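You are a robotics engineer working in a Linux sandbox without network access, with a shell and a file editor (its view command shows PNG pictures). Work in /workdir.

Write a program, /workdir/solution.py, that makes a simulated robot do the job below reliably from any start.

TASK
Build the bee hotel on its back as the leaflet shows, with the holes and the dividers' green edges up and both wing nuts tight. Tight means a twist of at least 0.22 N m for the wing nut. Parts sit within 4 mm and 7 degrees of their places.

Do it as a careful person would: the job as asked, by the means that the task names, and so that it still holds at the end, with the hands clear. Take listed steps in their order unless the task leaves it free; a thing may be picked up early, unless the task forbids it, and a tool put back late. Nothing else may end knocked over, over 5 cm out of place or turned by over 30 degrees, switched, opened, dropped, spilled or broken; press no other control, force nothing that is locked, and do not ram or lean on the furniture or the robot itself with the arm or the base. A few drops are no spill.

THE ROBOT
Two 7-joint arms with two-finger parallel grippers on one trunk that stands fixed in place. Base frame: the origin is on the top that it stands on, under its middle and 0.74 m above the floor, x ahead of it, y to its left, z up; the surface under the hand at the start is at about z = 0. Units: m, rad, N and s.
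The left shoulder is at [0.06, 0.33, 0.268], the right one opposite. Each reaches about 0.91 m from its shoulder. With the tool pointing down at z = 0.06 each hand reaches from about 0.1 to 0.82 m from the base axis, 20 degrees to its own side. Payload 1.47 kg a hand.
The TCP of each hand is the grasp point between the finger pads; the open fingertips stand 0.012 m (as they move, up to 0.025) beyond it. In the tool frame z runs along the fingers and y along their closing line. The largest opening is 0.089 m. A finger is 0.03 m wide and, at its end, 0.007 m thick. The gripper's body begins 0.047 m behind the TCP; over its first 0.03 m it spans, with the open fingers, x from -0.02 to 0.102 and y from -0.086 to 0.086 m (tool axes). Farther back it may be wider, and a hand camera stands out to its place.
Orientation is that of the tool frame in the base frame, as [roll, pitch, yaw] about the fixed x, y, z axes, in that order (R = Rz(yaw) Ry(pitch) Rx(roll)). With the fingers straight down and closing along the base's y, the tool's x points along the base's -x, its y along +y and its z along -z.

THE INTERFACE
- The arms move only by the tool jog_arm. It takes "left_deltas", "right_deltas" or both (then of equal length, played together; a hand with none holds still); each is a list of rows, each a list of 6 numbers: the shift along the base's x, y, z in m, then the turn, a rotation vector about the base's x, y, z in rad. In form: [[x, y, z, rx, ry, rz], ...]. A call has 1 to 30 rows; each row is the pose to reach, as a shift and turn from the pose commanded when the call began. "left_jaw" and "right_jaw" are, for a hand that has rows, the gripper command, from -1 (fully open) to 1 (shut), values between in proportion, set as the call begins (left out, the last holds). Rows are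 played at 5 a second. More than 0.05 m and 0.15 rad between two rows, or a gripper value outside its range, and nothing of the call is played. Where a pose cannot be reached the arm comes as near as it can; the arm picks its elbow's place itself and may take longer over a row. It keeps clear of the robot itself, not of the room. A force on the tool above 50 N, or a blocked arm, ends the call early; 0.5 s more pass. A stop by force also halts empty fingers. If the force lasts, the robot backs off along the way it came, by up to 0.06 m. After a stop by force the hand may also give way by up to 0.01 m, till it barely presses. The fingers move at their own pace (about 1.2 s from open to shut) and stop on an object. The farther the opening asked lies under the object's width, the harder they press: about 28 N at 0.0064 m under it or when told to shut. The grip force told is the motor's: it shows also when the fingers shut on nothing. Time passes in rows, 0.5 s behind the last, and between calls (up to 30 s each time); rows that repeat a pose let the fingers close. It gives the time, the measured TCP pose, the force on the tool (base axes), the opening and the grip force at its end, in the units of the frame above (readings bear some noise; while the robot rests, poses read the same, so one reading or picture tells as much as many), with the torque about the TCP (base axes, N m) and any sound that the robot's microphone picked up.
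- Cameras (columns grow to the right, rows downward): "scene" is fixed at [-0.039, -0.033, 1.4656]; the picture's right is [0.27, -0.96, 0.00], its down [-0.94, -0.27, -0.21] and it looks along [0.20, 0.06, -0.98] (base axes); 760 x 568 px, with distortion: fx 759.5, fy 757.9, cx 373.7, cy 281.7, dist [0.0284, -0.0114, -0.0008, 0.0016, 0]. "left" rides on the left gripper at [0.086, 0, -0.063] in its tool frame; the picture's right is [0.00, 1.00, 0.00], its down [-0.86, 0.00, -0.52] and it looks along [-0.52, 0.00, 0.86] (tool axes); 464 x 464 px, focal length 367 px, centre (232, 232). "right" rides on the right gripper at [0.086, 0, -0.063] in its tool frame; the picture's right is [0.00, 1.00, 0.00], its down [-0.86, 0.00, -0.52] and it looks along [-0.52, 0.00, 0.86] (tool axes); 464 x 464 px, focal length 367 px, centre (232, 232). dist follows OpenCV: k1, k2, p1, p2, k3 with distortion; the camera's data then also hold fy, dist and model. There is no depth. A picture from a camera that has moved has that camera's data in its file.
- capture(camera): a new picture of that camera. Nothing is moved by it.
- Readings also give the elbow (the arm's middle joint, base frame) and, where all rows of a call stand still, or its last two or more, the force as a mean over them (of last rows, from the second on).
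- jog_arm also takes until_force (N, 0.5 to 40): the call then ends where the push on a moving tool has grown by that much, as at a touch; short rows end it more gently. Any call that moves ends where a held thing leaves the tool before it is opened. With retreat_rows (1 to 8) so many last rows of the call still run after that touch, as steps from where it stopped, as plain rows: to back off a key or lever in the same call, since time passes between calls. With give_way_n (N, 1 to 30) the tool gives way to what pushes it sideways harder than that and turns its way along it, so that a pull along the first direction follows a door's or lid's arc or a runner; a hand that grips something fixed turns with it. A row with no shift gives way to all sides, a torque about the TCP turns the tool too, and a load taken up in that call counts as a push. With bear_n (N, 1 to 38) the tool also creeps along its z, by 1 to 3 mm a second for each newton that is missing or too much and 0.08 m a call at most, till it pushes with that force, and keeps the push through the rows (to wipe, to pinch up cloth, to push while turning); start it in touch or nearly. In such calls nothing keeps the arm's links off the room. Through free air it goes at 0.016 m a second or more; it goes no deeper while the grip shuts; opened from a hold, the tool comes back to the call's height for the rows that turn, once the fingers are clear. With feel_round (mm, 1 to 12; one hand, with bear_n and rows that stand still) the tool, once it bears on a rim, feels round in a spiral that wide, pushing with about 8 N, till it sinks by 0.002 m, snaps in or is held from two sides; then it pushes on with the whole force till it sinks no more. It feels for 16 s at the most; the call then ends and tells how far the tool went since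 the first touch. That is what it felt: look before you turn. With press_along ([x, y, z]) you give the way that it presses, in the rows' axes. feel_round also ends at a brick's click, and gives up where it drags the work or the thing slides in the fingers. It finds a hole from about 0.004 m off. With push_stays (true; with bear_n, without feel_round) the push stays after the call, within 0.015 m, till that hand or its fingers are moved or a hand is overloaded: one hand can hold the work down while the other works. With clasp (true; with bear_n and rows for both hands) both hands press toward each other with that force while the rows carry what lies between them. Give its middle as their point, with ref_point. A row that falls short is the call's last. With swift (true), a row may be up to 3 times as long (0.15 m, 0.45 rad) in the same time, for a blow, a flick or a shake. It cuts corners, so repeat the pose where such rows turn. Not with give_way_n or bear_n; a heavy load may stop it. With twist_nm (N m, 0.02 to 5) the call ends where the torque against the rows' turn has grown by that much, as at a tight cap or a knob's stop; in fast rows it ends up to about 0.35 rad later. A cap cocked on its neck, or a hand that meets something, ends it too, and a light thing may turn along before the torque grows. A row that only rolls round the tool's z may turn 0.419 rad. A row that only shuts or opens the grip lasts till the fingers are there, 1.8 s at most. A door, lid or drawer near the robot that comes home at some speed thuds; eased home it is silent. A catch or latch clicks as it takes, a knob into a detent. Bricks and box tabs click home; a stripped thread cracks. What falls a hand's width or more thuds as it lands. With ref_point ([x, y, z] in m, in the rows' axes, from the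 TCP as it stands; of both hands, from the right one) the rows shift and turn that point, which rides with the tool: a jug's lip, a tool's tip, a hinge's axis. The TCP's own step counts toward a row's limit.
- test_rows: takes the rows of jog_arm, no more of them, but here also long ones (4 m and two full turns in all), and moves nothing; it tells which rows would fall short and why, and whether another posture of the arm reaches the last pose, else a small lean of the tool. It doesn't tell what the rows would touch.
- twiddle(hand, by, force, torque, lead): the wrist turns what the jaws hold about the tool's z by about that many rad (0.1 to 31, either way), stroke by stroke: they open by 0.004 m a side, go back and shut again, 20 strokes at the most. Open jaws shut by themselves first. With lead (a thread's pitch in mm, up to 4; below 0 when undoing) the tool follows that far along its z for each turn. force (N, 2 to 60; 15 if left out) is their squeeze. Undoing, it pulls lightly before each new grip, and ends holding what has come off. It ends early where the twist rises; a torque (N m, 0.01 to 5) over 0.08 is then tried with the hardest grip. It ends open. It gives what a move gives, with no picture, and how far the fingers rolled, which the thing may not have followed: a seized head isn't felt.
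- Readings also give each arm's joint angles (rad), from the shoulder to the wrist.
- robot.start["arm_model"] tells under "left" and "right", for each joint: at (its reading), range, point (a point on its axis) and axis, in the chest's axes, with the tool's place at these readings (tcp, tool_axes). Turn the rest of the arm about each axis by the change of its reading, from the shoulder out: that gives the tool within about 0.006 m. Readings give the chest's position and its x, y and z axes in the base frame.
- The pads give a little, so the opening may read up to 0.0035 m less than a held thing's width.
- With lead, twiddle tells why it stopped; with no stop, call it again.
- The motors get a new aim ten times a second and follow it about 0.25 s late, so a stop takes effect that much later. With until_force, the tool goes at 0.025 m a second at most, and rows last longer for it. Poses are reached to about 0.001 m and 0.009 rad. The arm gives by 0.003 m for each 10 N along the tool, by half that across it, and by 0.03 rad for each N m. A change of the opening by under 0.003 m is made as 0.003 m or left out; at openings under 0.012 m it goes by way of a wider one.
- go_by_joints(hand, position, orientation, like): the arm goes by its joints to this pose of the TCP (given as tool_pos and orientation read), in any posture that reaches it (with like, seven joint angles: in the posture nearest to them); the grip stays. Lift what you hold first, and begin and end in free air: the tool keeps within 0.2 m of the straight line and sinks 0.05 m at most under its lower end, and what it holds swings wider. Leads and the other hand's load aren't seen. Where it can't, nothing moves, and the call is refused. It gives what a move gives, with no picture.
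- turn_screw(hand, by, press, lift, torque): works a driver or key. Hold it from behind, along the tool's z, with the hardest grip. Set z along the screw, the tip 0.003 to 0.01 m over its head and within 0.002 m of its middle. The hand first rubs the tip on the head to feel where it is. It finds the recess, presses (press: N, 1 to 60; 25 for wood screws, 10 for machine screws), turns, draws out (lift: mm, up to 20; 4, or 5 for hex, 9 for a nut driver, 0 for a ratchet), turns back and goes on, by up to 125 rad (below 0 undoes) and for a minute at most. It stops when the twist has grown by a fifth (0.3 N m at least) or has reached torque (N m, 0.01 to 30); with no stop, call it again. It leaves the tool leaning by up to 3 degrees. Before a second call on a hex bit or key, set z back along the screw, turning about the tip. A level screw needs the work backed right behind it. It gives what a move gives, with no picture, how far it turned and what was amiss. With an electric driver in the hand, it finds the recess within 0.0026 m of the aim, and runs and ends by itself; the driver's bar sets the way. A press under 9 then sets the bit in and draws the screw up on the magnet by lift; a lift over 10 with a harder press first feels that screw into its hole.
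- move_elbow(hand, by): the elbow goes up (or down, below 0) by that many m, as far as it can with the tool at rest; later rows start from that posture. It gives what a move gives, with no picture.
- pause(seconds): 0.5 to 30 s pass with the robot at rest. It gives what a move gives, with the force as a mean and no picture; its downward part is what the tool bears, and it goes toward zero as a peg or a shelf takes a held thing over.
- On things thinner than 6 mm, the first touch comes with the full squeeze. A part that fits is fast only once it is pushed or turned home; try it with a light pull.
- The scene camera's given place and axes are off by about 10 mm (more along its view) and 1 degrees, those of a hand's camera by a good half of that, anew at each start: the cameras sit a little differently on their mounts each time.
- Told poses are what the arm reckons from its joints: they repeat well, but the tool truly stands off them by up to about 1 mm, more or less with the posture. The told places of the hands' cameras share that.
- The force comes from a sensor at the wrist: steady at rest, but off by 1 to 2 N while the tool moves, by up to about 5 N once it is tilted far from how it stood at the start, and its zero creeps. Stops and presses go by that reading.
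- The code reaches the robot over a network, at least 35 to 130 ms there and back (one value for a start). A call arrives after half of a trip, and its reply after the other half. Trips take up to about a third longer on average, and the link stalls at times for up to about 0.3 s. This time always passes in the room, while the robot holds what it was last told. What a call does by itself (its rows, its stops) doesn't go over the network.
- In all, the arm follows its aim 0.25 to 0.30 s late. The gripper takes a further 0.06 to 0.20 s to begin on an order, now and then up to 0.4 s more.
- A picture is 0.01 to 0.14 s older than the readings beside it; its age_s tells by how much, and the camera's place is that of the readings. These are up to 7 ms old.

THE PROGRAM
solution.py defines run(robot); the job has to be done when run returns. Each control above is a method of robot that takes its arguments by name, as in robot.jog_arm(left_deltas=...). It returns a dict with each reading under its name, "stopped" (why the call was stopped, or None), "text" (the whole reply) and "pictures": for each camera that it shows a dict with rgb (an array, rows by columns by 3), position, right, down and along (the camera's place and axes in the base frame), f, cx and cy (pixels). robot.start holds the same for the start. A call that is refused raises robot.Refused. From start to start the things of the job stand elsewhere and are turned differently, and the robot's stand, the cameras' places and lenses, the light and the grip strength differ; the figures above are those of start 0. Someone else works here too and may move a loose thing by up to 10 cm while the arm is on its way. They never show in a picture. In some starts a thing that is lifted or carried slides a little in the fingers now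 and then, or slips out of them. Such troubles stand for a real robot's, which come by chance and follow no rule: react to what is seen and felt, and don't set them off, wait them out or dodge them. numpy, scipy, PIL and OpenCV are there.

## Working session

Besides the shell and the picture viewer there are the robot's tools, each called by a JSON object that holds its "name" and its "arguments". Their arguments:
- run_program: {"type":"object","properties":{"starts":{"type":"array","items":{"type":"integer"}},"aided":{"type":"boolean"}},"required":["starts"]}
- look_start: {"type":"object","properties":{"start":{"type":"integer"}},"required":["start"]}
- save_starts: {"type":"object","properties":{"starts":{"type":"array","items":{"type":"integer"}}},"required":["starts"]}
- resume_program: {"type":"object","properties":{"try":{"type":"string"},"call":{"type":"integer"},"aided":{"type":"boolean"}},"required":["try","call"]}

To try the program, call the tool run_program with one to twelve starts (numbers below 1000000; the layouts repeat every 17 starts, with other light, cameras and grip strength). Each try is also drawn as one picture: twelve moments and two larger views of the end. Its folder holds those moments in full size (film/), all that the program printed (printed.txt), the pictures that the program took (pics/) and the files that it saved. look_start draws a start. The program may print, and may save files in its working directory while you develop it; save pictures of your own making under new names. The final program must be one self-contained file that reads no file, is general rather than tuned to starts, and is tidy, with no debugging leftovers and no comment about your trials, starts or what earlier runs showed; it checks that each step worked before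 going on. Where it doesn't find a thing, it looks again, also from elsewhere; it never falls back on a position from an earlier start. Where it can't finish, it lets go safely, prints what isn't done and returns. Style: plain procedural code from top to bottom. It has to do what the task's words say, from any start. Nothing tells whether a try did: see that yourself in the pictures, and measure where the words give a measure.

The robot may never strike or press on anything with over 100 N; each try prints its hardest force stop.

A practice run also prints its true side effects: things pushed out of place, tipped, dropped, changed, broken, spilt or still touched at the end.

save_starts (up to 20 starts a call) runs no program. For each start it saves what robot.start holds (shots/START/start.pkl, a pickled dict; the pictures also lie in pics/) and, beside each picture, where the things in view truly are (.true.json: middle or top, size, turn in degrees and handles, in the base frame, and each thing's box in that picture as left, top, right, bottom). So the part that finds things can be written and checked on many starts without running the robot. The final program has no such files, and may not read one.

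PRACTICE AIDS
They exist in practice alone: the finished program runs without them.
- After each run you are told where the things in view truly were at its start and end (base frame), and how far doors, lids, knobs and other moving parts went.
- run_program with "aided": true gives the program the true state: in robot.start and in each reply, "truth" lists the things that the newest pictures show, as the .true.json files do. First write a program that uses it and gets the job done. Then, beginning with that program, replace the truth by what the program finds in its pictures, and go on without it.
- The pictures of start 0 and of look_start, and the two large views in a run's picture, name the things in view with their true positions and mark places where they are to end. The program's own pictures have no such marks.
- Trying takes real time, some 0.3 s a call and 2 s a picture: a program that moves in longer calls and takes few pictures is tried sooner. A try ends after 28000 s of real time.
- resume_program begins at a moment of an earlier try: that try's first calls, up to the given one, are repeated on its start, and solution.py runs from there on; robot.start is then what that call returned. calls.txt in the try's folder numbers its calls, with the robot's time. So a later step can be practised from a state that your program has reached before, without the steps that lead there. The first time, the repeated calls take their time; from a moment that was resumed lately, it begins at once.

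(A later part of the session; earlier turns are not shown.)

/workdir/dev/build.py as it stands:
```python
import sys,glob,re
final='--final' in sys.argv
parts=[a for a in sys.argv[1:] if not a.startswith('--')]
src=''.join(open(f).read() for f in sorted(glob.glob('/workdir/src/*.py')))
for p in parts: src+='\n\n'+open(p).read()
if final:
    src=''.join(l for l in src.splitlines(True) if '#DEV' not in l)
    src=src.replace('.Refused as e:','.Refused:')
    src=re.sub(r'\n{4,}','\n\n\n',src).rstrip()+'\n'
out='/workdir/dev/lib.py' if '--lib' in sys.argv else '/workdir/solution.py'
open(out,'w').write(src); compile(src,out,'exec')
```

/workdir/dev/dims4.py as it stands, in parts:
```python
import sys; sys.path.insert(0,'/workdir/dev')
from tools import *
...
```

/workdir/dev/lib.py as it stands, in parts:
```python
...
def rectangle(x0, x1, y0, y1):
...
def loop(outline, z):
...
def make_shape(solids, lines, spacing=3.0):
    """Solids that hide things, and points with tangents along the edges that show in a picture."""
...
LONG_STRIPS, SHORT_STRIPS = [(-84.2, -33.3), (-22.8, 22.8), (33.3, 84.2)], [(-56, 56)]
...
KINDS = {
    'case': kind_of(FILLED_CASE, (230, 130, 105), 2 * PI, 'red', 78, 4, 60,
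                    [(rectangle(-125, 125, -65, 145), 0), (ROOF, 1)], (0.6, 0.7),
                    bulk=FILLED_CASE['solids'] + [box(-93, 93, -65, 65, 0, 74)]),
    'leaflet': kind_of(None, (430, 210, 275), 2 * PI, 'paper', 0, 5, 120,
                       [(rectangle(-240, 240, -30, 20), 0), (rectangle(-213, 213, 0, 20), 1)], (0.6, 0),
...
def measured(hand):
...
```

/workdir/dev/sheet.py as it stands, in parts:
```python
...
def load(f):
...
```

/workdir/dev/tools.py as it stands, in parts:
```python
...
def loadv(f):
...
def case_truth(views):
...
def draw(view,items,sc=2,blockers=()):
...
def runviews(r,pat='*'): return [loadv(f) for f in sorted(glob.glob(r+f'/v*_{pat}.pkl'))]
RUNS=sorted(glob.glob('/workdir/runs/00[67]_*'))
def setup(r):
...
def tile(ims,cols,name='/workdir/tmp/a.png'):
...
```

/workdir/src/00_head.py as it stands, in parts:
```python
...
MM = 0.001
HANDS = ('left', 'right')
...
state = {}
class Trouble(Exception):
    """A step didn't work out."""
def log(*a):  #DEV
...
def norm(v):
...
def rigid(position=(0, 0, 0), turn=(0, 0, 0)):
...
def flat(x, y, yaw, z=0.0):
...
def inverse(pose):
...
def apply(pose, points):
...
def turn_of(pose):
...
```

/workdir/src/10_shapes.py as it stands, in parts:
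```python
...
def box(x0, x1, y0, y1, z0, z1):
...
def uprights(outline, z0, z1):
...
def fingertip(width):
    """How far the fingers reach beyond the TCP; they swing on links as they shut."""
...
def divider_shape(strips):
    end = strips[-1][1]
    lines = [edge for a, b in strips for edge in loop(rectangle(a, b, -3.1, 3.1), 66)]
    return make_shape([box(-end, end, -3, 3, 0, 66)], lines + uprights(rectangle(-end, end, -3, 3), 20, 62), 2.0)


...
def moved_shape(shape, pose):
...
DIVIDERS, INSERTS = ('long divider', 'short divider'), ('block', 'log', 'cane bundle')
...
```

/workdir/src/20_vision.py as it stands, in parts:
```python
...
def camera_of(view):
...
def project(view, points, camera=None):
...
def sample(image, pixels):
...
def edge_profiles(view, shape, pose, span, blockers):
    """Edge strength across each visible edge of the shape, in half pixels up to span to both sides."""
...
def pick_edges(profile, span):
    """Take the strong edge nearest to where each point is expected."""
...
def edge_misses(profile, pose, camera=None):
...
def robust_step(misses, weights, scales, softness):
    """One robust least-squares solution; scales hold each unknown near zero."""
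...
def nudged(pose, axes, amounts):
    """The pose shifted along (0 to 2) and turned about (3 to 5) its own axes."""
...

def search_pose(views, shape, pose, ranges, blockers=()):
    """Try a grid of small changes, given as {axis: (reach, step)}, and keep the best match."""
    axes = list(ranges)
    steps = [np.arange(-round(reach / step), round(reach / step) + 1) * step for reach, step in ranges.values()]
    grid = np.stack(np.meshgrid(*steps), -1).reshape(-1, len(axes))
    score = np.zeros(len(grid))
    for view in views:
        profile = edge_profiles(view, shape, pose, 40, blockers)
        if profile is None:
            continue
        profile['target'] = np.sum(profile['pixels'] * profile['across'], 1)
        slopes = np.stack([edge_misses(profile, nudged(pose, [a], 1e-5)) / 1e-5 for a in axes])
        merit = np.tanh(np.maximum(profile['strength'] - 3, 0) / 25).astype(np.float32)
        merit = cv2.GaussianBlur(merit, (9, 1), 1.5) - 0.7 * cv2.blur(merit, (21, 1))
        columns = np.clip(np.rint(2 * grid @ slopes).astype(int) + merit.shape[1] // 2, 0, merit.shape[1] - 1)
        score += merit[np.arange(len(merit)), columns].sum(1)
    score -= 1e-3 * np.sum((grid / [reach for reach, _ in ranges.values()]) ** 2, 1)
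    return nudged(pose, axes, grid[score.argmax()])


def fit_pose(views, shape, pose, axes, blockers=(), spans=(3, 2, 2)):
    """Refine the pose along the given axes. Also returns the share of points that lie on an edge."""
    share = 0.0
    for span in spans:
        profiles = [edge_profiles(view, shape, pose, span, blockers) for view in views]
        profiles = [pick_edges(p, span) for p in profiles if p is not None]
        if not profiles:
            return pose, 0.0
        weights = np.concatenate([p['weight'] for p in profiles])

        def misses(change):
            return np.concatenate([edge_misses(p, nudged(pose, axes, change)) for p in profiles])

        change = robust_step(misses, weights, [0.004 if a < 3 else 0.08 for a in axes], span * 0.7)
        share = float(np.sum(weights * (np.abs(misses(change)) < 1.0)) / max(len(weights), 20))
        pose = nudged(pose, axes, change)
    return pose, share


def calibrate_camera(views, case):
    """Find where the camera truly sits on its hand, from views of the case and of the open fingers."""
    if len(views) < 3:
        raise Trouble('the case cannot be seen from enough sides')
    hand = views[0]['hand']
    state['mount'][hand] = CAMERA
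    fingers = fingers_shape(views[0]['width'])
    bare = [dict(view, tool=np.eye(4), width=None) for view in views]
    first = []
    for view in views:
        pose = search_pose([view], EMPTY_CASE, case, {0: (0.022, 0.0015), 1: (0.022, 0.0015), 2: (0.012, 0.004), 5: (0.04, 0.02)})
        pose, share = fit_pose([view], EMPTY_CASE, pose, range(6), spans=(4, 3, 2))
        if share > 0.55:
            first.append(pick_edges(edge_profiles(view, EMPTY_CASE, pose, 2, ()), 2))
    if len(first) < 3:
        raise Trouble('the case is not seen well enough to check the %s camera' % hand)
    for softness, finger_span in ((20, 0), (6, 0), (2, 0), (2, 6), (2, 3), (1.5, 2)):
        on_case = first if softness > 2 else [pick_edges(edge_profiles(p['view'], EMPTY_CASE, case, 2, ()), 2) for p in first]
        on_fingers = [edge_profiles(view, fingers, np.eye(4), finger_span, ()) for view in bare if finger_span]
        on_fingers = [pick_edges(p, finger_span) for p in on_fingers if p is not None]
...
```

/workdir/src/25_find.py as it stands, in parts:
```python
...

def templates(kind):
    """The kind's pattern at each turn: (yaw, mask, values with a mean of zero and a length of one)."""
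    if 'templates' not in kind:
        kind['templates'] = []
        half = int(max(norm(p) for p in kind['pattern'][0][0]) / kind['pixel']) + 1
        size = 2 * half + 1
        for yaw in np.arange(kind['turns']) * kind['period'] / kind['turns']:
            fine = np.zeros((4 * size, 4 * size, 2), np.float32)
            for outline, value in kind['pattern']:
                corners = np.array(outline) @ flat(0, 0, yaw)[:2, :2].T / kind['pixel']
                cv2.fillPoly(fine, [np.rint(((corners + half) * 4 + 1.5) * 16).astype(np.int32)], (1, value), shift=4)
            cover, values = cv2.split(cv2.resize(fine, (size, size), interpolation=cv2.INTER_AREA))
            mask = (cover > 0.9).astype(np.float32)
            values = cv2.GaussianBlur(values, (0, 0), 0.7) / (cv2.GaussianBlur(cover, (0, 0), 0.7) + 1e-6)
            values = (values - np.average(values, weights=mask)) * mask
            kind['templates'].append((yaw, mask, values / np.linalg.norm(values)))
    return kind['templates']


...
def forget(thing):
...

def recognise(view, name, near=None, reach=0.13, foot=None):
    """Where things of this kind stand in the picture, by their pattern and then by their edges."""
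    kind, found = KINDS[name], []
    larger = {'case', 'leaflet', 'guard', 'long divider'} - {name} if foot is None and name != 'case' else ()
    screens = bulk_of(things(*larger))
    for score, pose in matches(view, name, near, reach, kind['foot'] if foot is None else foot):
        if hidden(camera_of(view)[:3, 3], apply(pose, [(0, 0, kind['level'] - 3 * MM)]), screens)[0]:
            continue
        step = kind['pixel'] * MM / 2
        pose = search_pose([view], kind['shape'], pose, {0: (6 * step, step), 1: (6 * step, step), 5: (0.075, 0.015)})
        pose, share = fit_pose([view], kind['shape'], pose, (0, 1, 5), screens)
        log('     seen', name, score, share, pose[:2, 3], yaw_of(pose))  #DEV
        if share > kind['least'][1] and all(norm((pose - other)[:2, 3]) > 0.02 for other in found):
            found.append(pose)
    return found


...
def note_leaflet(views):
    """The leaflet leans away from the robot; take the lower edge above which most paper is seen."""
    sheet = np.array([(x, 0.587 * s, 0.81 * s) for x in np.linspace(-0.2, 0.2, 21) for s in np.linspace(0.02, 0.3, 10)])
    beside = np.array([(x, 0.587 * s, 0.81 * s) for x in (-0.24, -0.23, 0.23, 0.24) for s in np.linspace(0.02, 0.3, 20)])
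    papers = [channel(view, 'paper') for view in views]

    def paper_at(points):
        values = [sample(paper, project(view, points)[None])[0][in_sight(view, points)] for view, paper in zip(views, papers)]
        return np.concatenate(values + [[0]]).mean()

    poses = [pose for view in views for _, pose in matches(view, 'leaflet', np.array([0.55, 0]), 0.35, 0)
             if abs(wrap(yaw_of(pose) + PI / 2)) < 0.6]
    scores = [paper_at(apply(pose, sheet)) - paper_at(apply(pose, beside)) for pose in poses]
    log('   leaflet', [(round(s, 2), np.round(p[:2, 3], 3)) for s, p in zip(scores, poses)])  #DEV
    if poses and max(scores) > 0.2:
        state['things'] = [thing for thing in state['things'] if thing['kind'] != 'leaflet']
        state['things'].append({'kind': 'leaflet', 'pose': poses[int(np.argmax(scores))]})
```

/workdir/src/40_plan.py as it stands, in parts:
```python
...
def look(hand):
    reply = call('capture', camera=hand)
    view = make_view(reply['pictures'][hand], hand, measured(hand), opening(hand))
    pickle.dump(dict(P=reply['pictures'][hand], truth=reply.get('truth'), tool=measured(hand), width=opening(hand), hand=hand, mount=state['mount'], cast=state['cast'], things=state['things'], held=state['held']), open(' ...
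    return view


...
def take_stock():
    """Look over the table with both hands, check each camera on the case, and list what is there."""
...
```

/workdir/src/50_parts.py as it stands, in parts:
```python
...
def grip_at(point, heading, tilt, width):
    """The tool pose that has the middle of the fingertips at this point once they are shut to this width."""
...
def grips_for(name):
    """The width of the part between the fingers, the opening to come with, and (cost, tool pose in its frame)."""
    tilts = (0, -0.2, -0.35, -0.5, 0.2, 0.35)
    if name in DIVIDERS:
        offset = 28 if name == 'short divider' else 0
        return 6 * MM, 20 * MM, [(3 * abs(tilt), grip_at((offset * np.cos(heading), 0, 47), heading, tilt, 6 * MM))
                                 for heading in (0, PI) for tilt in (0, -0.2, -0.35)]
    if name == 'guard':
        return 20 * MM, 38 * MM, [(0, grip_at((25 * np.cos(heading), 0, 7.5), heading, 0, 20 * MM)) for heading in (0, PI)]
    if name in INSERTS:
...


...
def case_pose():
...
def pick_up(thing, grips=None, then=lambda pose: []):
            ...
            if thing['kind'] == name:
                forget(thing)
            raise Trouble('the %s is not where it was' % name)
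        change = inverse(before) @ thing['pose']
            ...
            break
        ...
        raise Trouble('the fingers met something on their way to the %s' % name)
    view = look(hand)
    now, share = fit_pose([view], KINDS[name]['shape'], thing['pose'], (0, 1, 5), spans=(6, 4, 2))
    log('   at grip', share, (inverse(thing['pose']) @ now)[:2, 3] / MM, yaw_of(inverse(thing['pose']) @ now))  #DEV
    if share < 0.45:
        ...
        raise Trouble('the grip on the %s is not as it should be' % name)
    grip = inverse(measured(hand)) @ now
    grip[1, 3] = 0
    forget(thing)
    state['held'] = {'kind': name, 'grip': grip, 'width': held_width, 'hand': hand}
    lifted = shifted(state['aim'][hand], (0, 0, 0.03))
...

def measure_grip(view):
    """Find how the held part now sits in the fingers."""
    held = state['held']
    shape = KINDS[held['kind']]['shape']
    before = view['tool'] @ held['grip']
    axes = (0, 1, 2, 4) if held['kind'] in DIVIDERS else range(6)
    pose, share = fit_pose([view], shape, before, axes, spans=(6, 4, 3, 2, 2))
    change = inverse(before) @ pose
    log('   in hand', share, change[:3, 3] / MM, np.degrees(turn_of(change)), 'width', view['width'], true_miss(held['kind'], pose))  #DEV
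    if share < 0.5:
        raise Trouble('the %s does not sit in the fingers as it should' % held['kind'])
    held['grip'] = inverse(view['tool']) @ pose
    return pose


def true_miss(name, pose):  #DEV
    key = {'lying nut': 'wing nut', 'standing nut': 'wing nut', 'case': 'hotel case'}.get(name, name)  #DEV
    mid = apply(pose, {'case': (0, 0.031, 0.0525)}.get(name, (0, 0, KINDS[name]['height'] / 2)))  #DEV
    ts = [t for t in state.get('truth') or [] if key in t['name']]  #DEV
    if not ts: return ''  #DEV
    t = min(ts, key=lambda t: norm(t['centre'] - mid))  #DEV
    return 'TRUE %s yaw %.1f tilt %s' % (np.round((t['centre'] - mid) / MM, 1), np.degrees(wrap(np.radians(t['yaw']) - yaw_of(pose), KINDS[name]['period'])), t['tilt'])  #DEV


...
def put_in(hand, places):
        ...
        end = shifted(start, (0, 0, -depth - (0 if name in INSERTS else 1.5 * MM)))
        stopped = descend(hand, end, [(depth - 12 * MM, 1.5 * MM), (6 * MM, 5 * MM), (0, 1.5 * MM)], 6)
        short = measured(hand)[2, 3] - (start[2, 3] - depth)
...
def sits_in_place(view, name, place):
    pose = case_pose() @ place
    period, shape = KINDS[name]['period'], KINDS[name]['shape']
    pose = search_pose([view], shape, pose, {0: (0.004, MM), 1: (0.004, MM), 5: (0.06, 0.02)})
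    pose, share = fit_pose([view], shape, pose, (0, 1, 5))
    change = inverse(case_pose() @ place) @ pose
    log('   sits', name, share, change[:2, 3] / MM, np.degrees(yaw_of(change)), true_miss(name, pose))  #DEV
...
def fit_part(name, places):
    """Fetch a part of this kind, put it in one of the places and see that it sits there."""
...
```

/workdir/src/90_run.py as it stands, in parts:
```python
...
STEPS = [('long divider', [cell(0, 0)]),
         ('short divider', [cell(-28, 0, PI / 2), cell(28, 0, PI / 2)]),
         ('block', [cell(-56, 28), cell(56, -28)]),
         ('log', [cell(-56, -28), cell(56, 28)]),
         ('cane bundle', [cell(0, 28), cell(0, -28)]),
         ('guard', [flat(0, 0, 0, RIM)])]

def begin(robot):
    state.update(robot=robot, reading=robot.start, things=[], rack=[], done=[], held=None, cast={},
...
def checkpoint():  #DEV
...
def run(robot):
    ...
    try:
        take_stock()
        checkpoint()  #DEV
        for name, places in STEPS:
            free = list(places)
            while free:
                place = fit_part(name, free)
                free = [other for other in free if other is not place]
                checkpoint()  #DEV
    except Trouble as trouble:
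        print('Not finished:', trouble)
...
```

{"name": "run_program", "arguments": {"starts": [0], "aided": true}}

```text
start 0: the program ran to its end; ended at 735 s after 530 calls; force stops 0; side effects: none; picture: runs/008_start0/film.png
truly, at the start (base frame, m): hotel case middle [0.408, 0.051, 0.053], turned -87.0 degrees; long divider middle [0.318, 0.35, 0.039], turned -90.0 degrees; short divider middle [0.242, 0.35, 0.039], turned -90.0 degrees; short divider middle [0.28, 0.35, 0.039], turned -90.0 degrees; drilled block middle [0.203, 0.121, 0.033], turned 138.0 degrees; drilled block middle [0.512, -0.115, 0.033], turned -31.0 degrees; drilled log middle [0.254, -0.283, 0.033], turned -4.0 degrees; drilled log middle [0.364, -0.208, 0.033], turned -82.0 degrees; cane bundle middle [0.272, -0.195, 0.033], turned 85.0 degrees; cane bundle middle [0.147, -0.131, 0.033], turned -136.0 degrees; mesh guard middle [0.45, 0.432, 0.01], turned 97.0 degrees; wing nut middle [0.217, -0.047, 0.008], turned -136.0 degrees; wing nut middle [0.312, -0.359, 0.008], turned 93.0 degrees
truly, at the end (base frame, m): hotel case middle [0.408, 0.052, 0.053], turned -87.0 degrees; long divider middle [0.377, 0.059, 0.075], turned 92.0 degrees; short divider middle [0.242, 0.35, 0.039], turned -90.0 degrees; short divider middle [0.28, 0.35, 0.039], turned -90.0 degrees; drilled block middle [0.203, 0.121, 0.033], turned 138.0 degrees; drilled block middle [0.512, -0.115, 0.033], turned -31.0 degrees; drilled log middle [0.254, -0.283, 0.033], turned -4.0 degrees; drilled log middle [0.364, -0.208, 0.033], turned -82.0 degrees; cane bundle middle [0.272, -0.195, 0.033], turned 85.0 degrees; cane bundle middle [0.147, -0.131, 0.033], turned -136.0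 degrees; mesh guard middle [0.45, 0.432, 0.01], turned 97.0 degrees; wing nut middle [0.217, -0.047, 0.008], turned -136.0 degrees; wing nut middle [0.312, -0.359, 0.008], turned 93.0 degrees
Not finished: the long divider could not be fitted
```

```bash
cd /workdir; grep -v 'seen' runs/008_start0/log.txt | cut -c1-230 | head -60
```

```text
14 16s    leaflet [(np.float64(0.72), array([0.563, 0.143])), (np.float64(0.48), array([0.568, 0.053])), (np.float64(0.69), array([0.563, 0.113])), (np.float64(0.58), array([0.563, 0.083])), (np.float64(0.76), array([0.563, 0.173]
45 53s    leaflet [(np.float64(0.44), array([0.566, 0.053])), (np.float64(0.83), array([0.561, 0.153])), (np.float64(0.37), array([0.566, 0.083])), (np.float64(0.56), array([0.561, 0.123])), (np.float64(0.2), array([0.551, 0.229])
60 74s    leaflet [(np.float64(0.43), array([0.566, 0.053])), (np.float64(0.84), array([0.561, 0.153])), (np.float64(0.35), array([0.566, 0.083])), (np.float64(0.44), array([0.561, 0.123])), (np.float64(0.83), array([0.562, 0.162]
60 74s stock [('leaflet', [0.561, 0.153]), ('case', [0.377, 0.05]), ('guard', [0.451, 0.432]), ('long divider', [0.319, 0.35]), ('log', [0.363, -0.208]), ('log', [0.254, -0.283]), ('cane bundle', [0.272, -0.194]), ('lying nut', [0
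60 74s checkpoint 0
63 103s pick long divider left cost 1.2135 at [0.3191 0.3499] lean 0.0
68 110s    at grip 0.6165 [0.522  0.1249] 0.0102
70 112s    width 0.006 force [0.1 0.  0.2]
74 121s put long divider cost 0.0655 [0. 0.]
75 121s    in hand 0.6369 [ 3.7236 -0.1324 -0.7097] [ 0.   -2.91 -0.  ] width 0.006 TRUE [-0.4  1.8  0.2] yaw -0.6 tilt 0
75 121s    case 0.7987 [-0.4485 -0.028 ] 0.0896 TRUE [-0.4 -1.   0.5] yaw 0.2 tilt 0
77 122s    in hand 0.6492 [-0.8351 -0.2349 -0.3772] [0.     0.5675 0.    ] width 0.006 TRUE [0.  1.6 0.7] yaw -0.1 tilt 3
77 122s    case 0.7806 [-0.458  0.005] -0.1157 TRUE [-0.4 -1.4  0.5] yaw 0.3 tilt 0
79 127s    stop: stopped in row 15 (left hand): the force on the tool changed by as much as was asked; the commanded pose now l
79 127s    down: short by 43.9036 force [ 0.2 -0.2 -0.3]
82 130s put long divider cost 0.0631 [0. 0.]
83 130s    in hand 0.3436 [ 4.678   0.1217 -3.1408] [ 0.     -5.0154  0.    ] width 0.006 TRUE [-0.4  7.   6.9] yaw -0.5 tilt 16
83 130s TROUBLE the long divider does not sit in the fingers as it should
```

```bash
cd /workdir; cat >> dev/tools.py <<'E'
def loads(run,n):
    f=glob.glob(f'/workdir/runs/{run}*/v{int(n):03d}_*.pkl')[0]; d=pickle.load(open(f,'rb'))
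    state.update(mount=d['mount'],cast=d['cast'],things=d['things'],held=d['held'],offline=True,truth=d.get('truth'),done=d.get('done',[]),rack=[])
    v=loadv(f); return v
def show(run,ns,cols=3,sc=1.1,name='/workdir/tmp/a.png'):
    ims=[]
    for n in ns:
        v=loads(run,n); items=[(KINDS[t['kind']]['shape'],t['pose']) for t in state['things'] if KINDS[t['kind']]['shape']]
        if state['held']: items.append((KINDS[state['held']['kind']]['shape'],v['tool']@state['held']['grip']))
        im=np.ascontiguousarray(draw(v,items,sc)[::-1,::-1]); cv2.putText(im,str(n),(5,20),0,0.6,(0,255,255),2); ims.append(im)
    tile(ims,cols,name)
if __name__=='__main__':
    import sys
    show(sys.argv[1],sys.argv[4:],int(sys.argv[2]),float(sys.argv[3]))
E
sed -i "s/held=state\['held'\]), open/held=state['held'], done=state['done']), open/" src/40_plan.py
python3 dev/build.py --lib; ls runs/008_start0 | head -40 | tr '\n' ' '; python3 dev/tools.py 008 2 1.6 064 068 075 083; grep -v 'seen' runs/008_start0/log.txt | cut -c1-200 | tail -n +20 | head -20
```

```text
calls.txt film film.png log.txt pics printed.txt solution.py state060.pk v005_right.pkl v008_right.pkl v011_right.pkl v014_right.pkl v017_right.pkl v020_right.pkl v023_right.pkl v026_right.pkl v029_right.pkl v036_left.pkl v039_left.pkl v042_left.pkl v045_left.pkl v048_left.pkl v051_left.pkl v054_left.pkl v057_left.pkl v060_left.pkl v064_left.pkl v068_left.pkl v075_left.pkl v077_left.pkl v083_left.pkl v088_left.pkl v091_left.pkl v095_left.pkl v098_left.pkl v101_left.pkl v104_left.pkl v107_left.pkl v112_right.pkl v115_right.pkl 
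```

View /workdir/tmp/a.png

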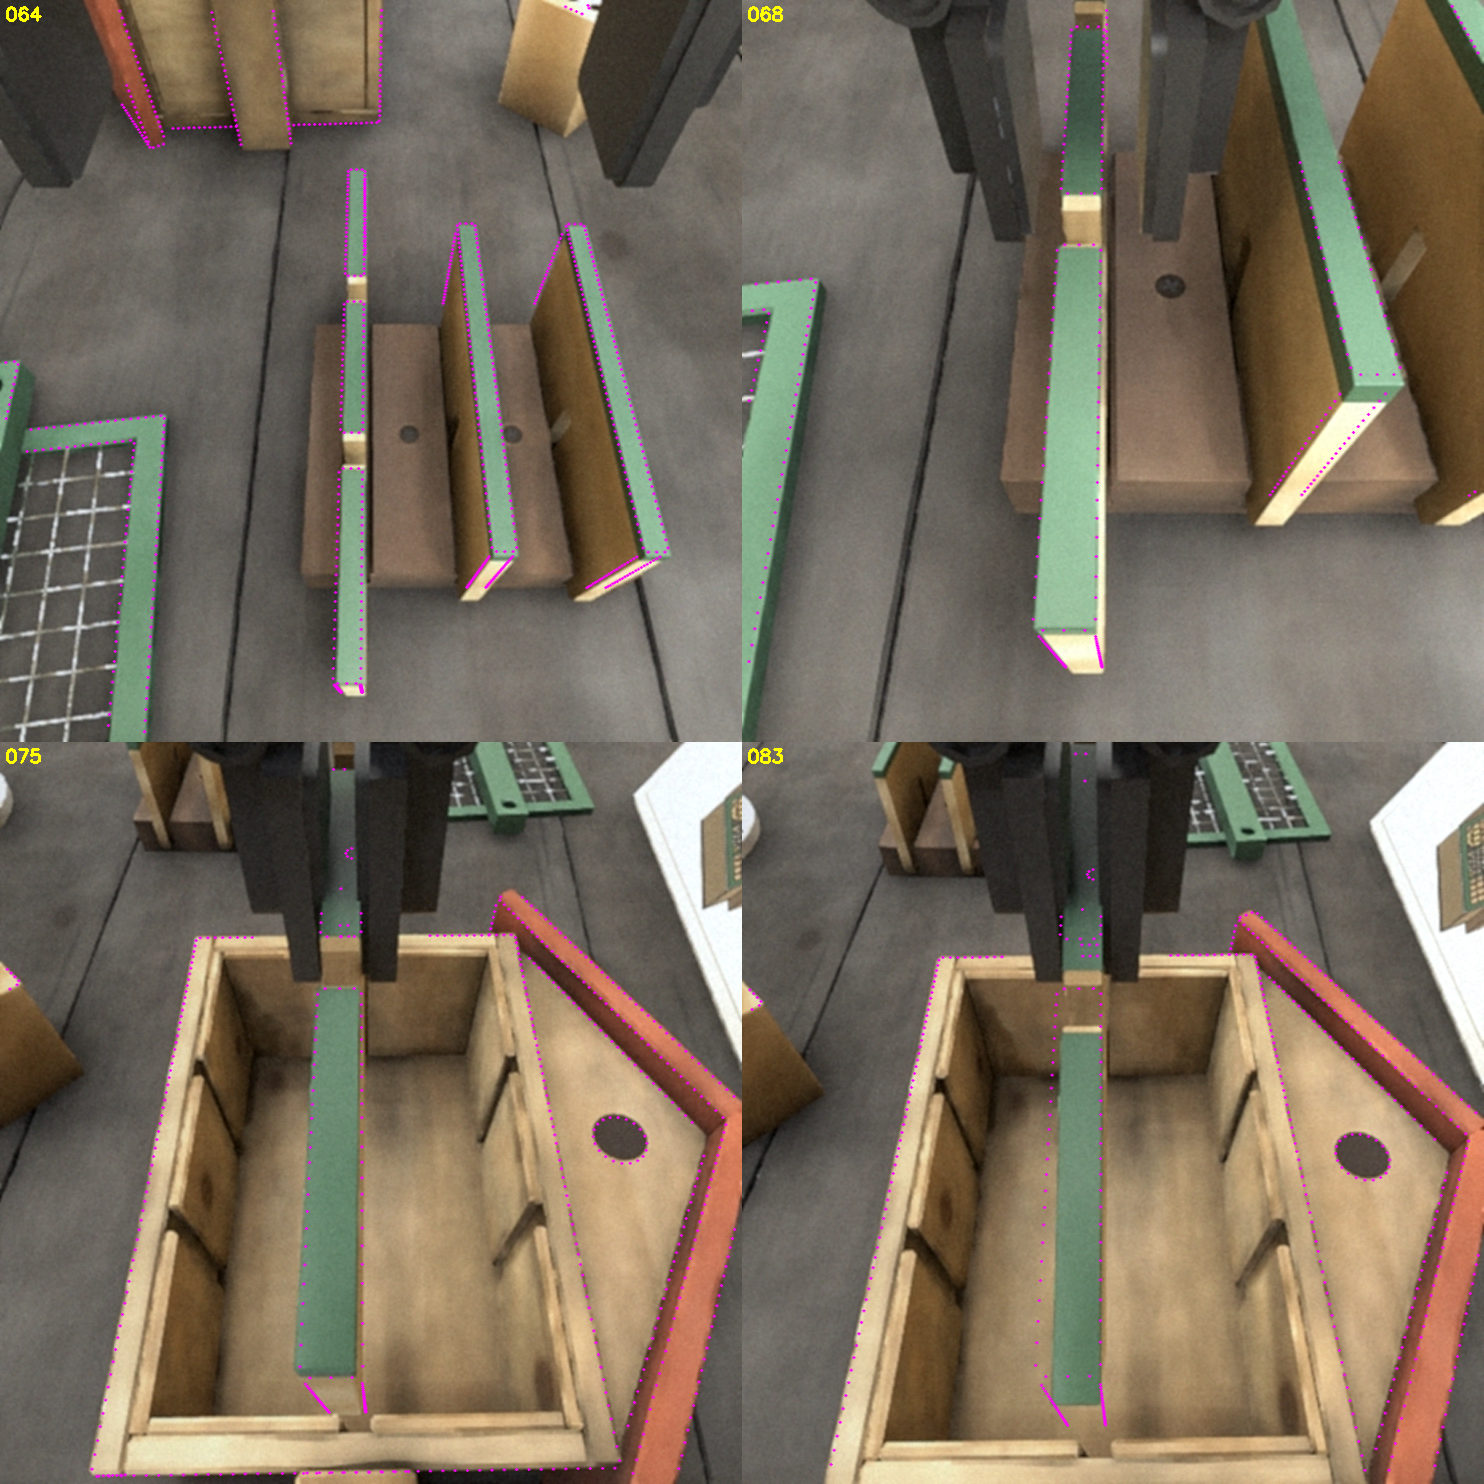

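```bash
cd /workdir; cat > tmp/o.py <<'E'
import sys; sys.path.insert(0,'/workdir/dev')
from tools import *
def strips_shape(strips):
    lines=[]
    for a,b in strips:
        l=loop(rectangle(a,b,-3.05,3.05),66); lines+=l[0::2]+l[1::2]*4
    return make_shape([],lines,1.5)
sh=strips_shape(LONG_STRIPS)
v=loads('008',75); g0=state['held']['grip']
for n in (68,75,77,83):
    v=loads('008',n); im=v['image']/state['cast']['left']; v['image']=np.repeat((im[...,1]-im[...,0])[...,None],3,2).astype(np.float32)
    p0=v['tool']@g0
    for st in ([0,0,0],[.002,0,0],[0,-.002,.03]):
        p=nudged(p0,(0,2,4),st)
        p,s=fit_pose([v],sh,p,(0,1,2,4,5),spans=(12,8,6,4,3,2,2))
        c=inverse(p0)@p; print(n,round(s,2),(apply(c,(0,0,.05))*1e3-[0,0,50]).round(2),np.degrees(turn_of(c)).round(2),true_miss('long divider',p))
E
python3 tmp/o.py
```

```text
68 0.86 [ 0.    0.03 -0.41] [-0.   -0.49 -0.57] TRUE [-0.2 -0.8  0.2] yaw -0.1 tilt 0
68 0.79 [ 0.51  0.04 -0.06] [ 0.   -0.67 -0.54] TRUE [-0.1 -1.4 -0.1] yaw -0.1 tilt 0
68 0.59 [2.84 0.1  1.  ] [-0.02  0.24 -0.61] TRUE [-0.1 -3.4 -1.2] yaw -0.0 tilt 0
75 0.91 [-0.1   0.11 -0.04] [ 0.   -0.12 -0.5 ] TRUE [-0.6 -0.3 -0.6] yaw -0.1 tilt 0
75 0.91 [-0.1   0.11 -0.04] [ 0.   -0.12 -0.5 ] TRUE [-0.6 -0.3 -0.6] yaw -0.1 tilt 0
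75 0.51 [ 4.16 -0.12 -2.42] [-0.01 -2.43 -0.31] TRUE [-0.5  4.6  1.8] yaw -0.3 tilt 0
77 0.95 [-0.09  0.04 -0.06] [ 0.   -0.15 -0.45] TRUE [-0.3  0.  -0.5] yaw 0.3 tilt 3
77 0.95 [-0.09  0.03 -0.08] [ 0.   -0.18 -0.45] TRUE [-0.3  0.  -0.5] yaw 0.3 tilt 3
77 0.95 [-0.1   0.04 -0.07] [-0.01 -0.14 -0.45] TRUE [-0.3  0.  -0.5] yaw 0.3 tilt 3
83 0.62 [-9.24  0.31  8.09] [-1.000e-02  1.719e+01 -6.800e-01] TRUE [ -0.2 -10.2  -7.1] yaw 0.2 tilt 16
83 0.98 [-0.41  0.06  2.35] [-1.000e-02  1.488e+01 -5.800e-01] TRUE [-0.4 -1.  -0.7] yaw 0.0 tilt 16
83 0.98 [-0.41  0.06  2.35] [-0.02 14.88 -0.58] TRUE [-0.4 -1.  -0.7] yaw 0.0 tilt 16
```

```bash
cd /workdir; python3 - <<'E'
s=open('src/20_vision.py').read()
i=s.index("def search_pose"); j=s.index("def fit_pose")
s=s[:i]+'''def search_pose(view, shape, pose, ranges, blockers=()):
    """Try a grid of small changes, given as {axis: (reach, step)}, and keep the one whose edges match best."""
    outline = edge_profiles(view, shape, pose, 0, blockers)
    if outline is None:
        return pose
    steps = [np.arange(-round(reach / step), round(reach / step) + 1) * step for reach, step in ranges.values()]
    grid = np.zeros((np.prod([len(step) for step in steps]), 6))
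    grid[:, list(ranges)] = np.stack(np.meshgrid(*steps), -1).reshape(-1, len(ranges))
    dx, dy = (cv2.Sobel(view['image'], cv2.CV_32F, *order) / 8 for order in ((1, 0), (0, 1)))
    power = np.sum(dx * dx + dy * dy, 2) + 1e-6
    weight = np.tanh(np.maximum(np.sqrt(power) - 3, 0) / 20) / power
    directions = np.dstack([np.sum(dx * dx - dy * dy, 2) * weight, np.sum(2 * dx * dy, 2) * weight])
    step_in_pixels = ranges[0][1] * view['focal'] / norm(apply(pose, outline['points'].mean(0)) - camera_of(view)[:3, 3])
    directions = cv2.GaussianBlur(directions.astype(np.float32), (0, 0), max(0.8, 0.5 * step_in_pixels))
    x, y = outline['across'].T
    wanted, scores = np.c_[x * x - y * y, 2 * x * y], []
    for part in np.array_split(grid, len(grid) // 500 + 1):
        points = outline['points'] @ Rotation.from_rotvec(part[:, 3:]).as_matrix().transpose(0, 2, 1) + part[:, None, :3]
        scores.append(np.sum(sample(directions, project(view, apply(pose, points))) * wanted, (1, 2)))
    offset = np.sum((grid[:, list(ranges)] / [reach for reach, _ in ranges.values()]) ** 2, 1)
    return nudged(pose, range(6), grid[np.argmax(np.concatenate(scores) - 0.01 * offset)])


'''+s[j:]
s=s.replace('''def fit_pose(views, shape, pose, axes, blockers=(), spans=(3, 2, 2)):
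    """Refine the pose along the given axes. Also returns the share of points that lie on an edge."""
    share = 0.0
    for span in spans:
        profiles = [edge_profiles(view, shape, pose, span, blockers) for view in views]
        profiles = [pick_edges(p, span) for p in profiles if p is not None]
        if not profiles:
            return pose, 0.0
        weights = np.concatenate([p['weight'] for p in profiles])

        def misses(change):
            return np.concatenate([edge_misses(p, nudged(pose, axes, change)) for p in profiles])

        change = robust_step(misses, weights, [0.004 if a < 3 else 0.08 for a in axes], span * 0.7)
        share = float(np.sum(weights * (np.abs(misses(change)) < 1.0)) / max(len(weights), 20))
        pose = nudged(pose, axes, change)
    return pose, share
''','''def fit_pose(view, shape, pose, axes, blockers=(), spans=(3, 2, 2), firm=()):
    """Refine the pose along the given axes, and a little along the firm ones. Also returns the share of points
    that lie on an edge."""
    scales = [0.004 if a < 3 else 0.08 for a in axes] + [0.0001 if a < 3 else 0.001 for a in firm]
    axes, share = list(axes) + list(firm), 0.0
    for span in spans:
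        profile = edge_profiles(view, shape, pose, span, blockers)
        if profile is None:
            return pose, 0.0
        weights = pick_edges(profile, span)['weight']
        change = robust_step(lambda change: edge_misses(profile, nudged(pose, axes, change)), weights, scales, span * 0.7)
        pose = nudged(pose, axes, change)
        share = float(np.sum(weights * (np.abs(edge_misses(profile, pose)) < 1.0)) / max(len(weights), 20))
    return pose, share
''')
s=s.replace("search_pose([view]","search_pose(view").replace("fit_pose([view]","fit_pose(view")
s=s.replace("{0: (0.022, 0.0015), 1: (0.022, 0.0015), 2: (0.012, 0.004), 5: (0.04, 0.02)}","{0: (0.022, 0.002), 1: (0.022, 0.002), 2: (0.012, 0.004), 5: (0.06, 0.02)}")
open('src/20_vision.py','w').write(s)

s=open('src/10_shapes.py').read()
s=s.replace('''    end = strips[-1][1]
    lines = [edge for a, b in strips for edge in loop(rectangle(a, b, -3.1, 3.1), 66)]
    return make_shape([box(-end, end, -3, 3, 0, 66)], lines + uprights(rectangle(-end, end, -3, 3), 20, 62), 2.0)
''','''    """The green strips on top; their short ends count several times."""
    outlines = [loop(rectangle(a, b, -3.05, 3.05), 66) for a, b in strips]
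    return make_shape([], [edge for outline in outlines for edge in outline[0::2] + 4 * outline[1::2]], 1.5)
''')
open('src/10_shapes.py','w').write(s)

s=open('src/25_find.py').read()
s=s.replace("search_pose([view]","search_pose(view").replace("fit_pose([view]","fit_pose(view")
s=s.replace('''def templates(kind):''','''def edge_view(view, name):
    """The picture in which this kind's edges show best: for dividers, green against all else."""
    if name not in DIVIDERS:
        return view
    balanced = view['image'] / state['cast'][view['hand']]
    return dict(view, image=np.repeat(balanced[..., 1:2] - balanced[..., :1], 3, 2).astype(np.float32))


def templates(kind):''')
s=s.replace('''        pose = search_pose(view, kind['shape'], pose, {0: (6 * step, step), 1: (6 * step, step), 5: (0.075, 0.015)})
        pose, share = fit_pose(view, kind['shape'], pose, (0, 1, 5), screens)
''','''        pose, share = locate(view, name, pose, 6 * step, step, screens)
''')
s=s.replace('''def recognise(''','''def locate(view, name, pose, reach, step, blockers=()):
    """The upright pose near this one that fits the picture best, and the share of edges that fit."""
    view, shape = edge_view(view, name), KINDS[name]['shape']
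    pose = search_pose(view, shape, pose, {0: (reach, step), 1: (reach, step), 5: (0.075, 0.015)}, blockers)
    return fit_pose(view, shape, pose, (0, 1, 5), blockers)


def recognise(''')
open('src/25_find.py','w').write(s)

s=open('src/50_parts.py').read()
s=s.replace("grip_at((offset * np.cos(heading), 0, 47)","grip_at((-offset * np.cos(heading), 0, 47)")
s=s.replace("search_pose([view]","search_pose(view").replace("fit_pose([view]","fit_pose(view")
s=s.replace('''    view = look(hand)
    now, share = fit_pose(view, KINDS[name]['shape'], thing['pose'], (0, 1, 5), spans=(6, 4, 2))
''','''    now, share = locate(look(hand), name, thing['pose'], 2.5 * MM, 0.5 * MM)
''')
s=s.replace('''    grip = inverse(measured(hand)) @ now
    grip[1, 3] = 0
    forget(thing)
    state['held'] = {'kind': name, 'grip': grip,''','''    forget(thing)
    state['held'] = {'kind': name, 'grip': inverse(grip),''')
i=s.index("def measure_grip"); j=s.index("def true_miss")
s=s[:i]+'''def measure_grip(view):
    """Find how the held part now sits in the fingers: it can slide along the pads and pivot between them."""
    held = state['held']
    name, pads = held['kind'], rigid((0, 0, fingertip(held['width']) - 7 * MM))
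    view, start = edge_view(view, name), view['tool'] @ pads
    shape = moved_shape(KINDS[name]['shape'], inverse(pads) @ held['grip'])
    free, firm = ((0, 1, 2, 4, 5), ()) if name in DIVIDERS else ((0, 1, 2, 4, 5), (3,))
    pose, share = fit_pose(view, shape, start, free, spans=(6, 4, 3, 2, 2), firm=firm)
    for reach, turn in ((5, 0.1), (12, 0.4)):
        if share < 0.85:
            guess = search_pose(view, shape, start, {0: (reach * MM, MM), 2: (reach * MM, MM), 4: (turn, 0.02)})
            pose, share = max([(pose, share), fit_pose(view, shape, guess, free, spans=(6, 4, 3, 2, 2), firm=firm)],
                              key=lambda result: result[1])
    change = inverse(start) @ pose
    pose = pose @ inverse(pads) @ held['grip']
    log('   in hand', share, np.round(change[:3, 3] / MM, 1), np.degrees(turn_of(change)).round(1), 'width', view['width'], true_miss(name, pose))  #DEV
    if share < 0.6:
        raise Trouble('the %s does not sit in the fingers as it should' % name)
    held['grip'] = inverse(view['tool']) @ pose
    return pose


'''+s[j:]
s=s.replace('''    pose = case_pose() @ place
    period, shape = KINDS[name]['period'], KINDS[name]['shape']
    pose = search_pose(view, shape, pose, {0: (0.004, MM), 1: (0.004, MM), 5: (0.06, 0.02)})
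    pose, share = fit_pose(view, shape, pose, (0, 1, 5))
''','''    pose, share = locate(view, name, case_pose() @ place, 4 * MM, 0.8 * MM)
''')
s=s.replace("(0, 1.5 * MM)], 6)","(0, 1.5 * MM)], 5)")
open('src/50_parts.py','w').write(s)
s=open('src/40_plan.py').read()
s=s.replace("[(round(s, 2), np.round(p[:2, 3], 3)) for s, p in zip(scores, poses)])  #DEV","x)  #DEV")
open('src/40_plan.py','w').write(s)
s=open('src/25_find.py').read()
s=s.replace("[(round(s, 2), np.round(p[:2, 3], 3)) for s, p in zip(scores, poses)])  #DEV","max(scores + [0]))  #DEV")
open('src/25_find.py','w').write(s)
E
cat > tmp/o.py <<'E'
import sys; sys.path.insert(0,'/workdir/dev')
from tools import *
for r in RUNS:
    cs=setup(r); old=dict(state['mount']); t0=time.time()
    for h in HANDS:
        vs=runviews(r,h+'_calib'); c=calibrate_camera(vs,case_truth(vs)@flat(.007,-.006,.03))
        d=inverse(old[h])@state['mount'][h]; print(r[-1],h,round(norm((c-cs[h])[:3,3])*1e3,2),round(norm(d[:3,3])*1e3,2),round(norm(turn_of(d))*1e3,2),end=' | ')
    print(round(time.time()-t0))
v=loads('008',75); g0=state['held']['grip']; state['verbose']=1
for n in (75,77,83):
    v=loads('008',n); state['held']['grip']=g0; t0=time.time(); measure_grip(v); print(time.time()-t0)
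E
python3 dev/build.py --lib; time python3 tmp/o.py; python3 dev/build.py
```

```text
0 left 0.0 0.0 0.02 | 0 right 0.0 0.0 0.0 | 13
1 left 0.0 0.0 0.0 | 1 right 0.0 0.0 0.02 | 13
2 left 0.0 0.01 0.04 | 2 right 0.0 0.0 0.02 | 13
3 left 0.0 0.0 0.01 | 3 right 0.0 0.01 0.04 | 15
4 left 0.0 0.0 0.01 | 4 right 0.0 0.0 0.01 | 14
5 left 0.0 0.0 0.01 | 5 right 0.0 0.0 0.01 | 13
6 left 0.0 0.0 0.03 | 6 right 0.0 0.0 0.0 | 13
7 left 0.0 0.0 0.02 | 7 right 0.0 0.0 0.01 | 13
8 left 0.0 0.0 0.02 | 8 right 0.0 0.0 0.02 | 13
   in hand 0.9117 [-0.1 -0.1  0. ] [0.  0.1 0.5] width 0.006 TRUE [-0.6 -0.3 -0.6] yaw -0.1 tilt 0
0.01135396957397461
   in hand 0.9514 [-0.1 -0.   0.1] [0.  0.2 0.5] width 0.006 TRUE [-0.3  0.  -0.5] yaw 0.3 tilt 3
0.009469747543334961
   in hand 0.9768 [ 0.5 -0.1 -2.3] [ -0.  -14.9   0.6] width 0.006 TRUE [-0.4 -1.  -0.7] yaw 0.1 tilt 16
0.03991127014160156
real	2m0.218s
user	1m51.258s
sys	0m15.155s
```

```bash
cd /workdir; python3 - <<'E'
s=open('dev/build.py').read()
s=s.replace("for p in parts: src+='\\n\\n'+open(p).read()","""import base64,zlib
for p in parts:
    if p.endswith('.pk'): src+="\\nimport base64,zlib\\nRESUME=pickle.loads(zlib.decompress(base64.b64decode(%r)))\\n"%base64.b64encode(zlib.compress(open(p,'rb').read()))
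    else: src+='\\n\\n'+open(p).read()""")
open('dev/build.py','w').write(s)
s=open('src/90_run.py').read()
s=s.replace('''        take_stock()
        checkpoint()  #DEV
        for name, places in STEPS:
            free = list(places)
            while free:
                place = fit_part(name, free)
                free = [other for other in free if other is not place]
                checkpoint()  #DEV
''','''        if 'RESUME' in globals(): state.update(RESUME); globals().update(take_stock=lambda: None)  #DEV
        take_stock()
        checkpoint()  #DEV
        for name, places in STEPS:
            while free_places(places):
                fit_part(name, free_places(places))
                checkpoint()  #DEV
''')
s=s.replace('''def begin(robot):''','''def free_places(places):
    return [place for place in places if not any(np.allclose(place, taken) for _, taken in state['done'])]


def begin(robot):''')
open('src/90_run.py','w').write(s)
E
python3 dev/build.py runs/008_start0/state060.pk; sed -n 58,62p runs/008_start0/calls.txt | cut -c1-150
```

```text
58 71.0 s test_rows
59 74.0 s jog_arm
60 74.1 s capture
61 95.2 s test_rows
62 100.2 s jog_arm
```

{"name": "resume_program", "arguments": {"try": "008_start0", "call": 60, "aided": true}}

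```text
start 0: the program ran to its end; ended at 980 s after 680 calls; force stops 0; side effects: none; picture: runs/009_start0/film.png
truly, at the start (base frame, m): hotel case middle [0.408, 0.051, 0.053], turned -87.0 degrees; long divider middle [0.318, 0.35, 0.039], turned -90.0 degrees; short divider middle [0.242, 0.35, 0.039], turned -90.0 degrees; short divider middle [0.28, 0.35, 0.039], turned -90.0 degrees; drilled block middle [0.203, 0.121, 0.033], turned 138.0 degrees; drilled block middle [0.512, -0.115, 0.033], turned -31.0 degrees; drilled log middle [0.254, -0.283, 0.033], turned -4.0 degrees; drilled log middle [0.364, -0.208, 0.033], turned -82.0 degrees; cane bundle middle [0.272, -0.195, 0.033], turned 85.0 degrees; cane bundle middle [0.147, -0.131, 0.033], turned -136.0 degrees; mesh guard middle [0.45, 0.432, 0.01], turned 97.0 degrees; wing nut middle [0.217, -0.047, 0.008], turned -136.0 degrees; wing nut middle [0.312, -0.359, 0.008], turned 93.0 degrees
truly, at the end (base frame, m): hotel case middle [0.407, 0.051, 0.053], turned -87.0 degrees; long divider middle [0.376, 0.05, 0.041], turned 93.0 degrees; short divider middle [0.377, 0.022, 0.041], turned 3.0 degrees; short divider middle [0.374, 0.078, 0.041], turned 3.0 degrees; drilled block middle [0.352, -0.008, 0.041], turned 92.0 degrees; drilled block middle [0.401, 0.108, 0.041], turned -88.0 degrees; drilled log middle [0.346, 0.104, 0.041], turned -34.0 degrees; drilled log middle [0.406, -0.004, 0.041], turned -153.0 degrees; cane bundle middle [0.348, 0.048, 0.041], turned 87.0 degrees; cane bundle middle [0.404, 0.051, 0.041], turned -81.0 degrees; mesh guard middle [0.272, -0.036, 0.051], turned -81.0 degrees; wing nut middle [0.214, -0.047, 0.008], turned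 -131.0 degrees; wing nut middle [0.312, -0.359, 0.008], turned 93.0 degrees
Not finished: the guard could not be fitted
```

```bash
cd /workdir; grep -v 'seen' runs/009_start0/log.txt | cut -c1-150 | awk 'NR<42 || NR>118' | head -90
```

```text
60 74s checkpoint 0
63 82s pick long divider left cost 1.2135 at [0.3191 0.3499] lean 0.0
68 89s    at grip 0.734 [0.3087 0.2289] 0.0024
70 91s    width 0.006 force [0.  0.1 0.1]
74 100s put long divider cost 0.064 [0. 0.]
75 100s    in hand 0.9145 [ 0.6  0.  -0.5] [-0.   0.4 -0.1] width 0.006 TRUE [-0.  -0.2 -0.3] yaw -0.6 tilt 0
75 100s    case 0.8073 [-0.3579 -0.0815] 0.0147 TRUE [-0.3 -0.8  0.5] yaw 0.2 tilt 0
77 102s    in hand 0.9367 [0. 0. 0.] [ 0.  0. -0.] width 0.006 TRUE [-0.9  0.   0. ] yaw -0.1 tilt 0
77 102s    case 0.6979 [-0.9997  0.1299] -0.0576 TRUE [-0.4 -1.8  0.5] yaw 0.3 tilt 0
79 109s    stop: stopped in row 27 (left hand): the force on the tool changed by as much as was asked; the commanded pose now l
79 109s    down: short by -0.0898 force [ 0.2 -0.4  0.3]
83 114s    case 0.7953 [0.8158 0.0133] 0.1145 TRUE [-0.5 -1.   0.5] yaw 0.2 tilt 0
83 114s    sits long divider 0.9292 [-0.4637  0.2495] -0.291 TRUE [-0.7  0.   0. ] yaw -0.5 tilt 0
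83 114s checkpoint 1
85 116s pick short divider left cost 1.6348 at [0.2807 0.3491] lean 0.0
90 122s    at grip 0.8358 [-0.2773 -0.039 ] 0.0005
92 125s    width 0.006 force [0.1 0.1 0. ]
95 132s put short divider cost 0.0592 [-0.028  0.   ]
96 132s    in hand 0.8701 [ 0.5  0.  -0.2] [0.  0.6 0. ] width 0.006 TRUE [-0.8  0.6 -0.3] yaw 0.1 tilt 0
96 132s    case 0.7637 [ 0.5983 -0.6682] -0.1754 TRUE [ 0.2 -0.3  0.5] yaw 0.4 tilt 0
98 133s    in hand 0.8118 [ 0.1  0.  -0.1] [-0.   0.1 -0.1] width 0.006 TRUE [-1.8  0.8 -0.6] yaw 0.1 tilt 0
98 133s    case 0.8082 [-0.1382 -0.1823] 0.0196 TRUE [ 0.4 -0.5  0.5] yaw 0.3 tilt 0
100 140s    stop: stopped in row 27 (left hand): the force on the tool changed by as much as was asked; the commanded pose now l
100 140s    down: short by 0.7222 force [0.2 0.2 0.3]
104 144s    case 0.8091 [-0.1529 -0.5685] 0.1458 TRUE [-0.1 -0.7  0.5] yaw 0.2 tilt 0
104 144s    sits short divider 0.8914 [ 0.1662 -0.5201] -0.2649 TRUE [-0.9  0.4  0. ] yaw 0.5 tilt 0
104 144s checkpoint 2
108 151s    test: [0.2429 0.3212 0.0779] (row 25: the arm would meet the other arm; short by 0.036 m and 0.087 rad; no clear posture reaches the last 
110 156s pick short divider left cost 1.487 at [0.2429 0.3492] lean 0.0
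115 164s    at grip 0.7194 [-0.5932  0.6731] -0.0006
117 166s    width 0.006 force [0.2 0.  0.2]
120 172s put short divider cost 0.0752 [0.028 0.   ]
121 172s    in hand 0.7722 [0.7 0.  0.4] [-0.   0.5  0. ] width 0.006 TRUE [-1.   0.2 -0.3] yaw 0.2 tilt 0
121 172s    case 0.8679 [0.0419 0.1087] 0.1575 TRUE [-0.2 -0.7  0.5] yaw 0.0 tilt 0
123 174s    in hand 0.7874 [-0.  -0.  -0.1] [ 0.  -0.1 -0. ] width 0.006 TRUE [-1.2 -0.6 -0.5] yaw 0.3 tilt 0
123 174s    case 0.9284 [0.0896 0.048 ] 0.0618 TRUE [-0.2 -0.7  0.5] yaw -0.0 tilt 0
125 182s    down: short by 0.0332 force [-0.6  0.9  3.5]
129 186s    case 0.8465 [ 0.066  -0.4489] -0.0679 TRUE [ 0.2 -0.5  0.5] yaw 0.0 tilt 0
129 186s    sits short divider 0.9175 [ 0.1808 -0.3008] 0.2249 TRUE [-0.5  0.3  0. ] yaw -0.2 tilt 0
129 186s checkpoint 3
131 189s pick block left cost 0.0053 at [0.2044 0.1201] lean 0.0
276 387s    at grip 0.5761 [-0.1552  0.0016] -0.0002
278 389s    width 0.0199 force [ 0.3 -0.2  0.2]
282 399s put guard cost 0.057 [0. 0.]
283 399s    in hand 0.64 [-0.7  0.2 -0.3] [-0.1 -0.3 -0.1] width 0.0199 TRUE [-0.6 -0.7 -0.2] yaw -0.0 tilt 0
283 399s    case 0.7253 [0.0395 0.3076] -0.0242 TRUE [-0.6 -0.6  0.5] yaw 0.1 tilt 0
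285 400s    in hand 0.6312 [-0.1 -0.2  0.4] [0.  0.4 0.1] width 0.0199 TRUE [-0.8 -1.1  0.8] yaw 0.1 tilt 0
285 400s    case 0.5433 [-0.9007  0.3973] -0.4949 TRUE [-1.  -1.3  0.5] yaw 0.6 tilt 0
294 412s TROUBLE the case is not where it was
```

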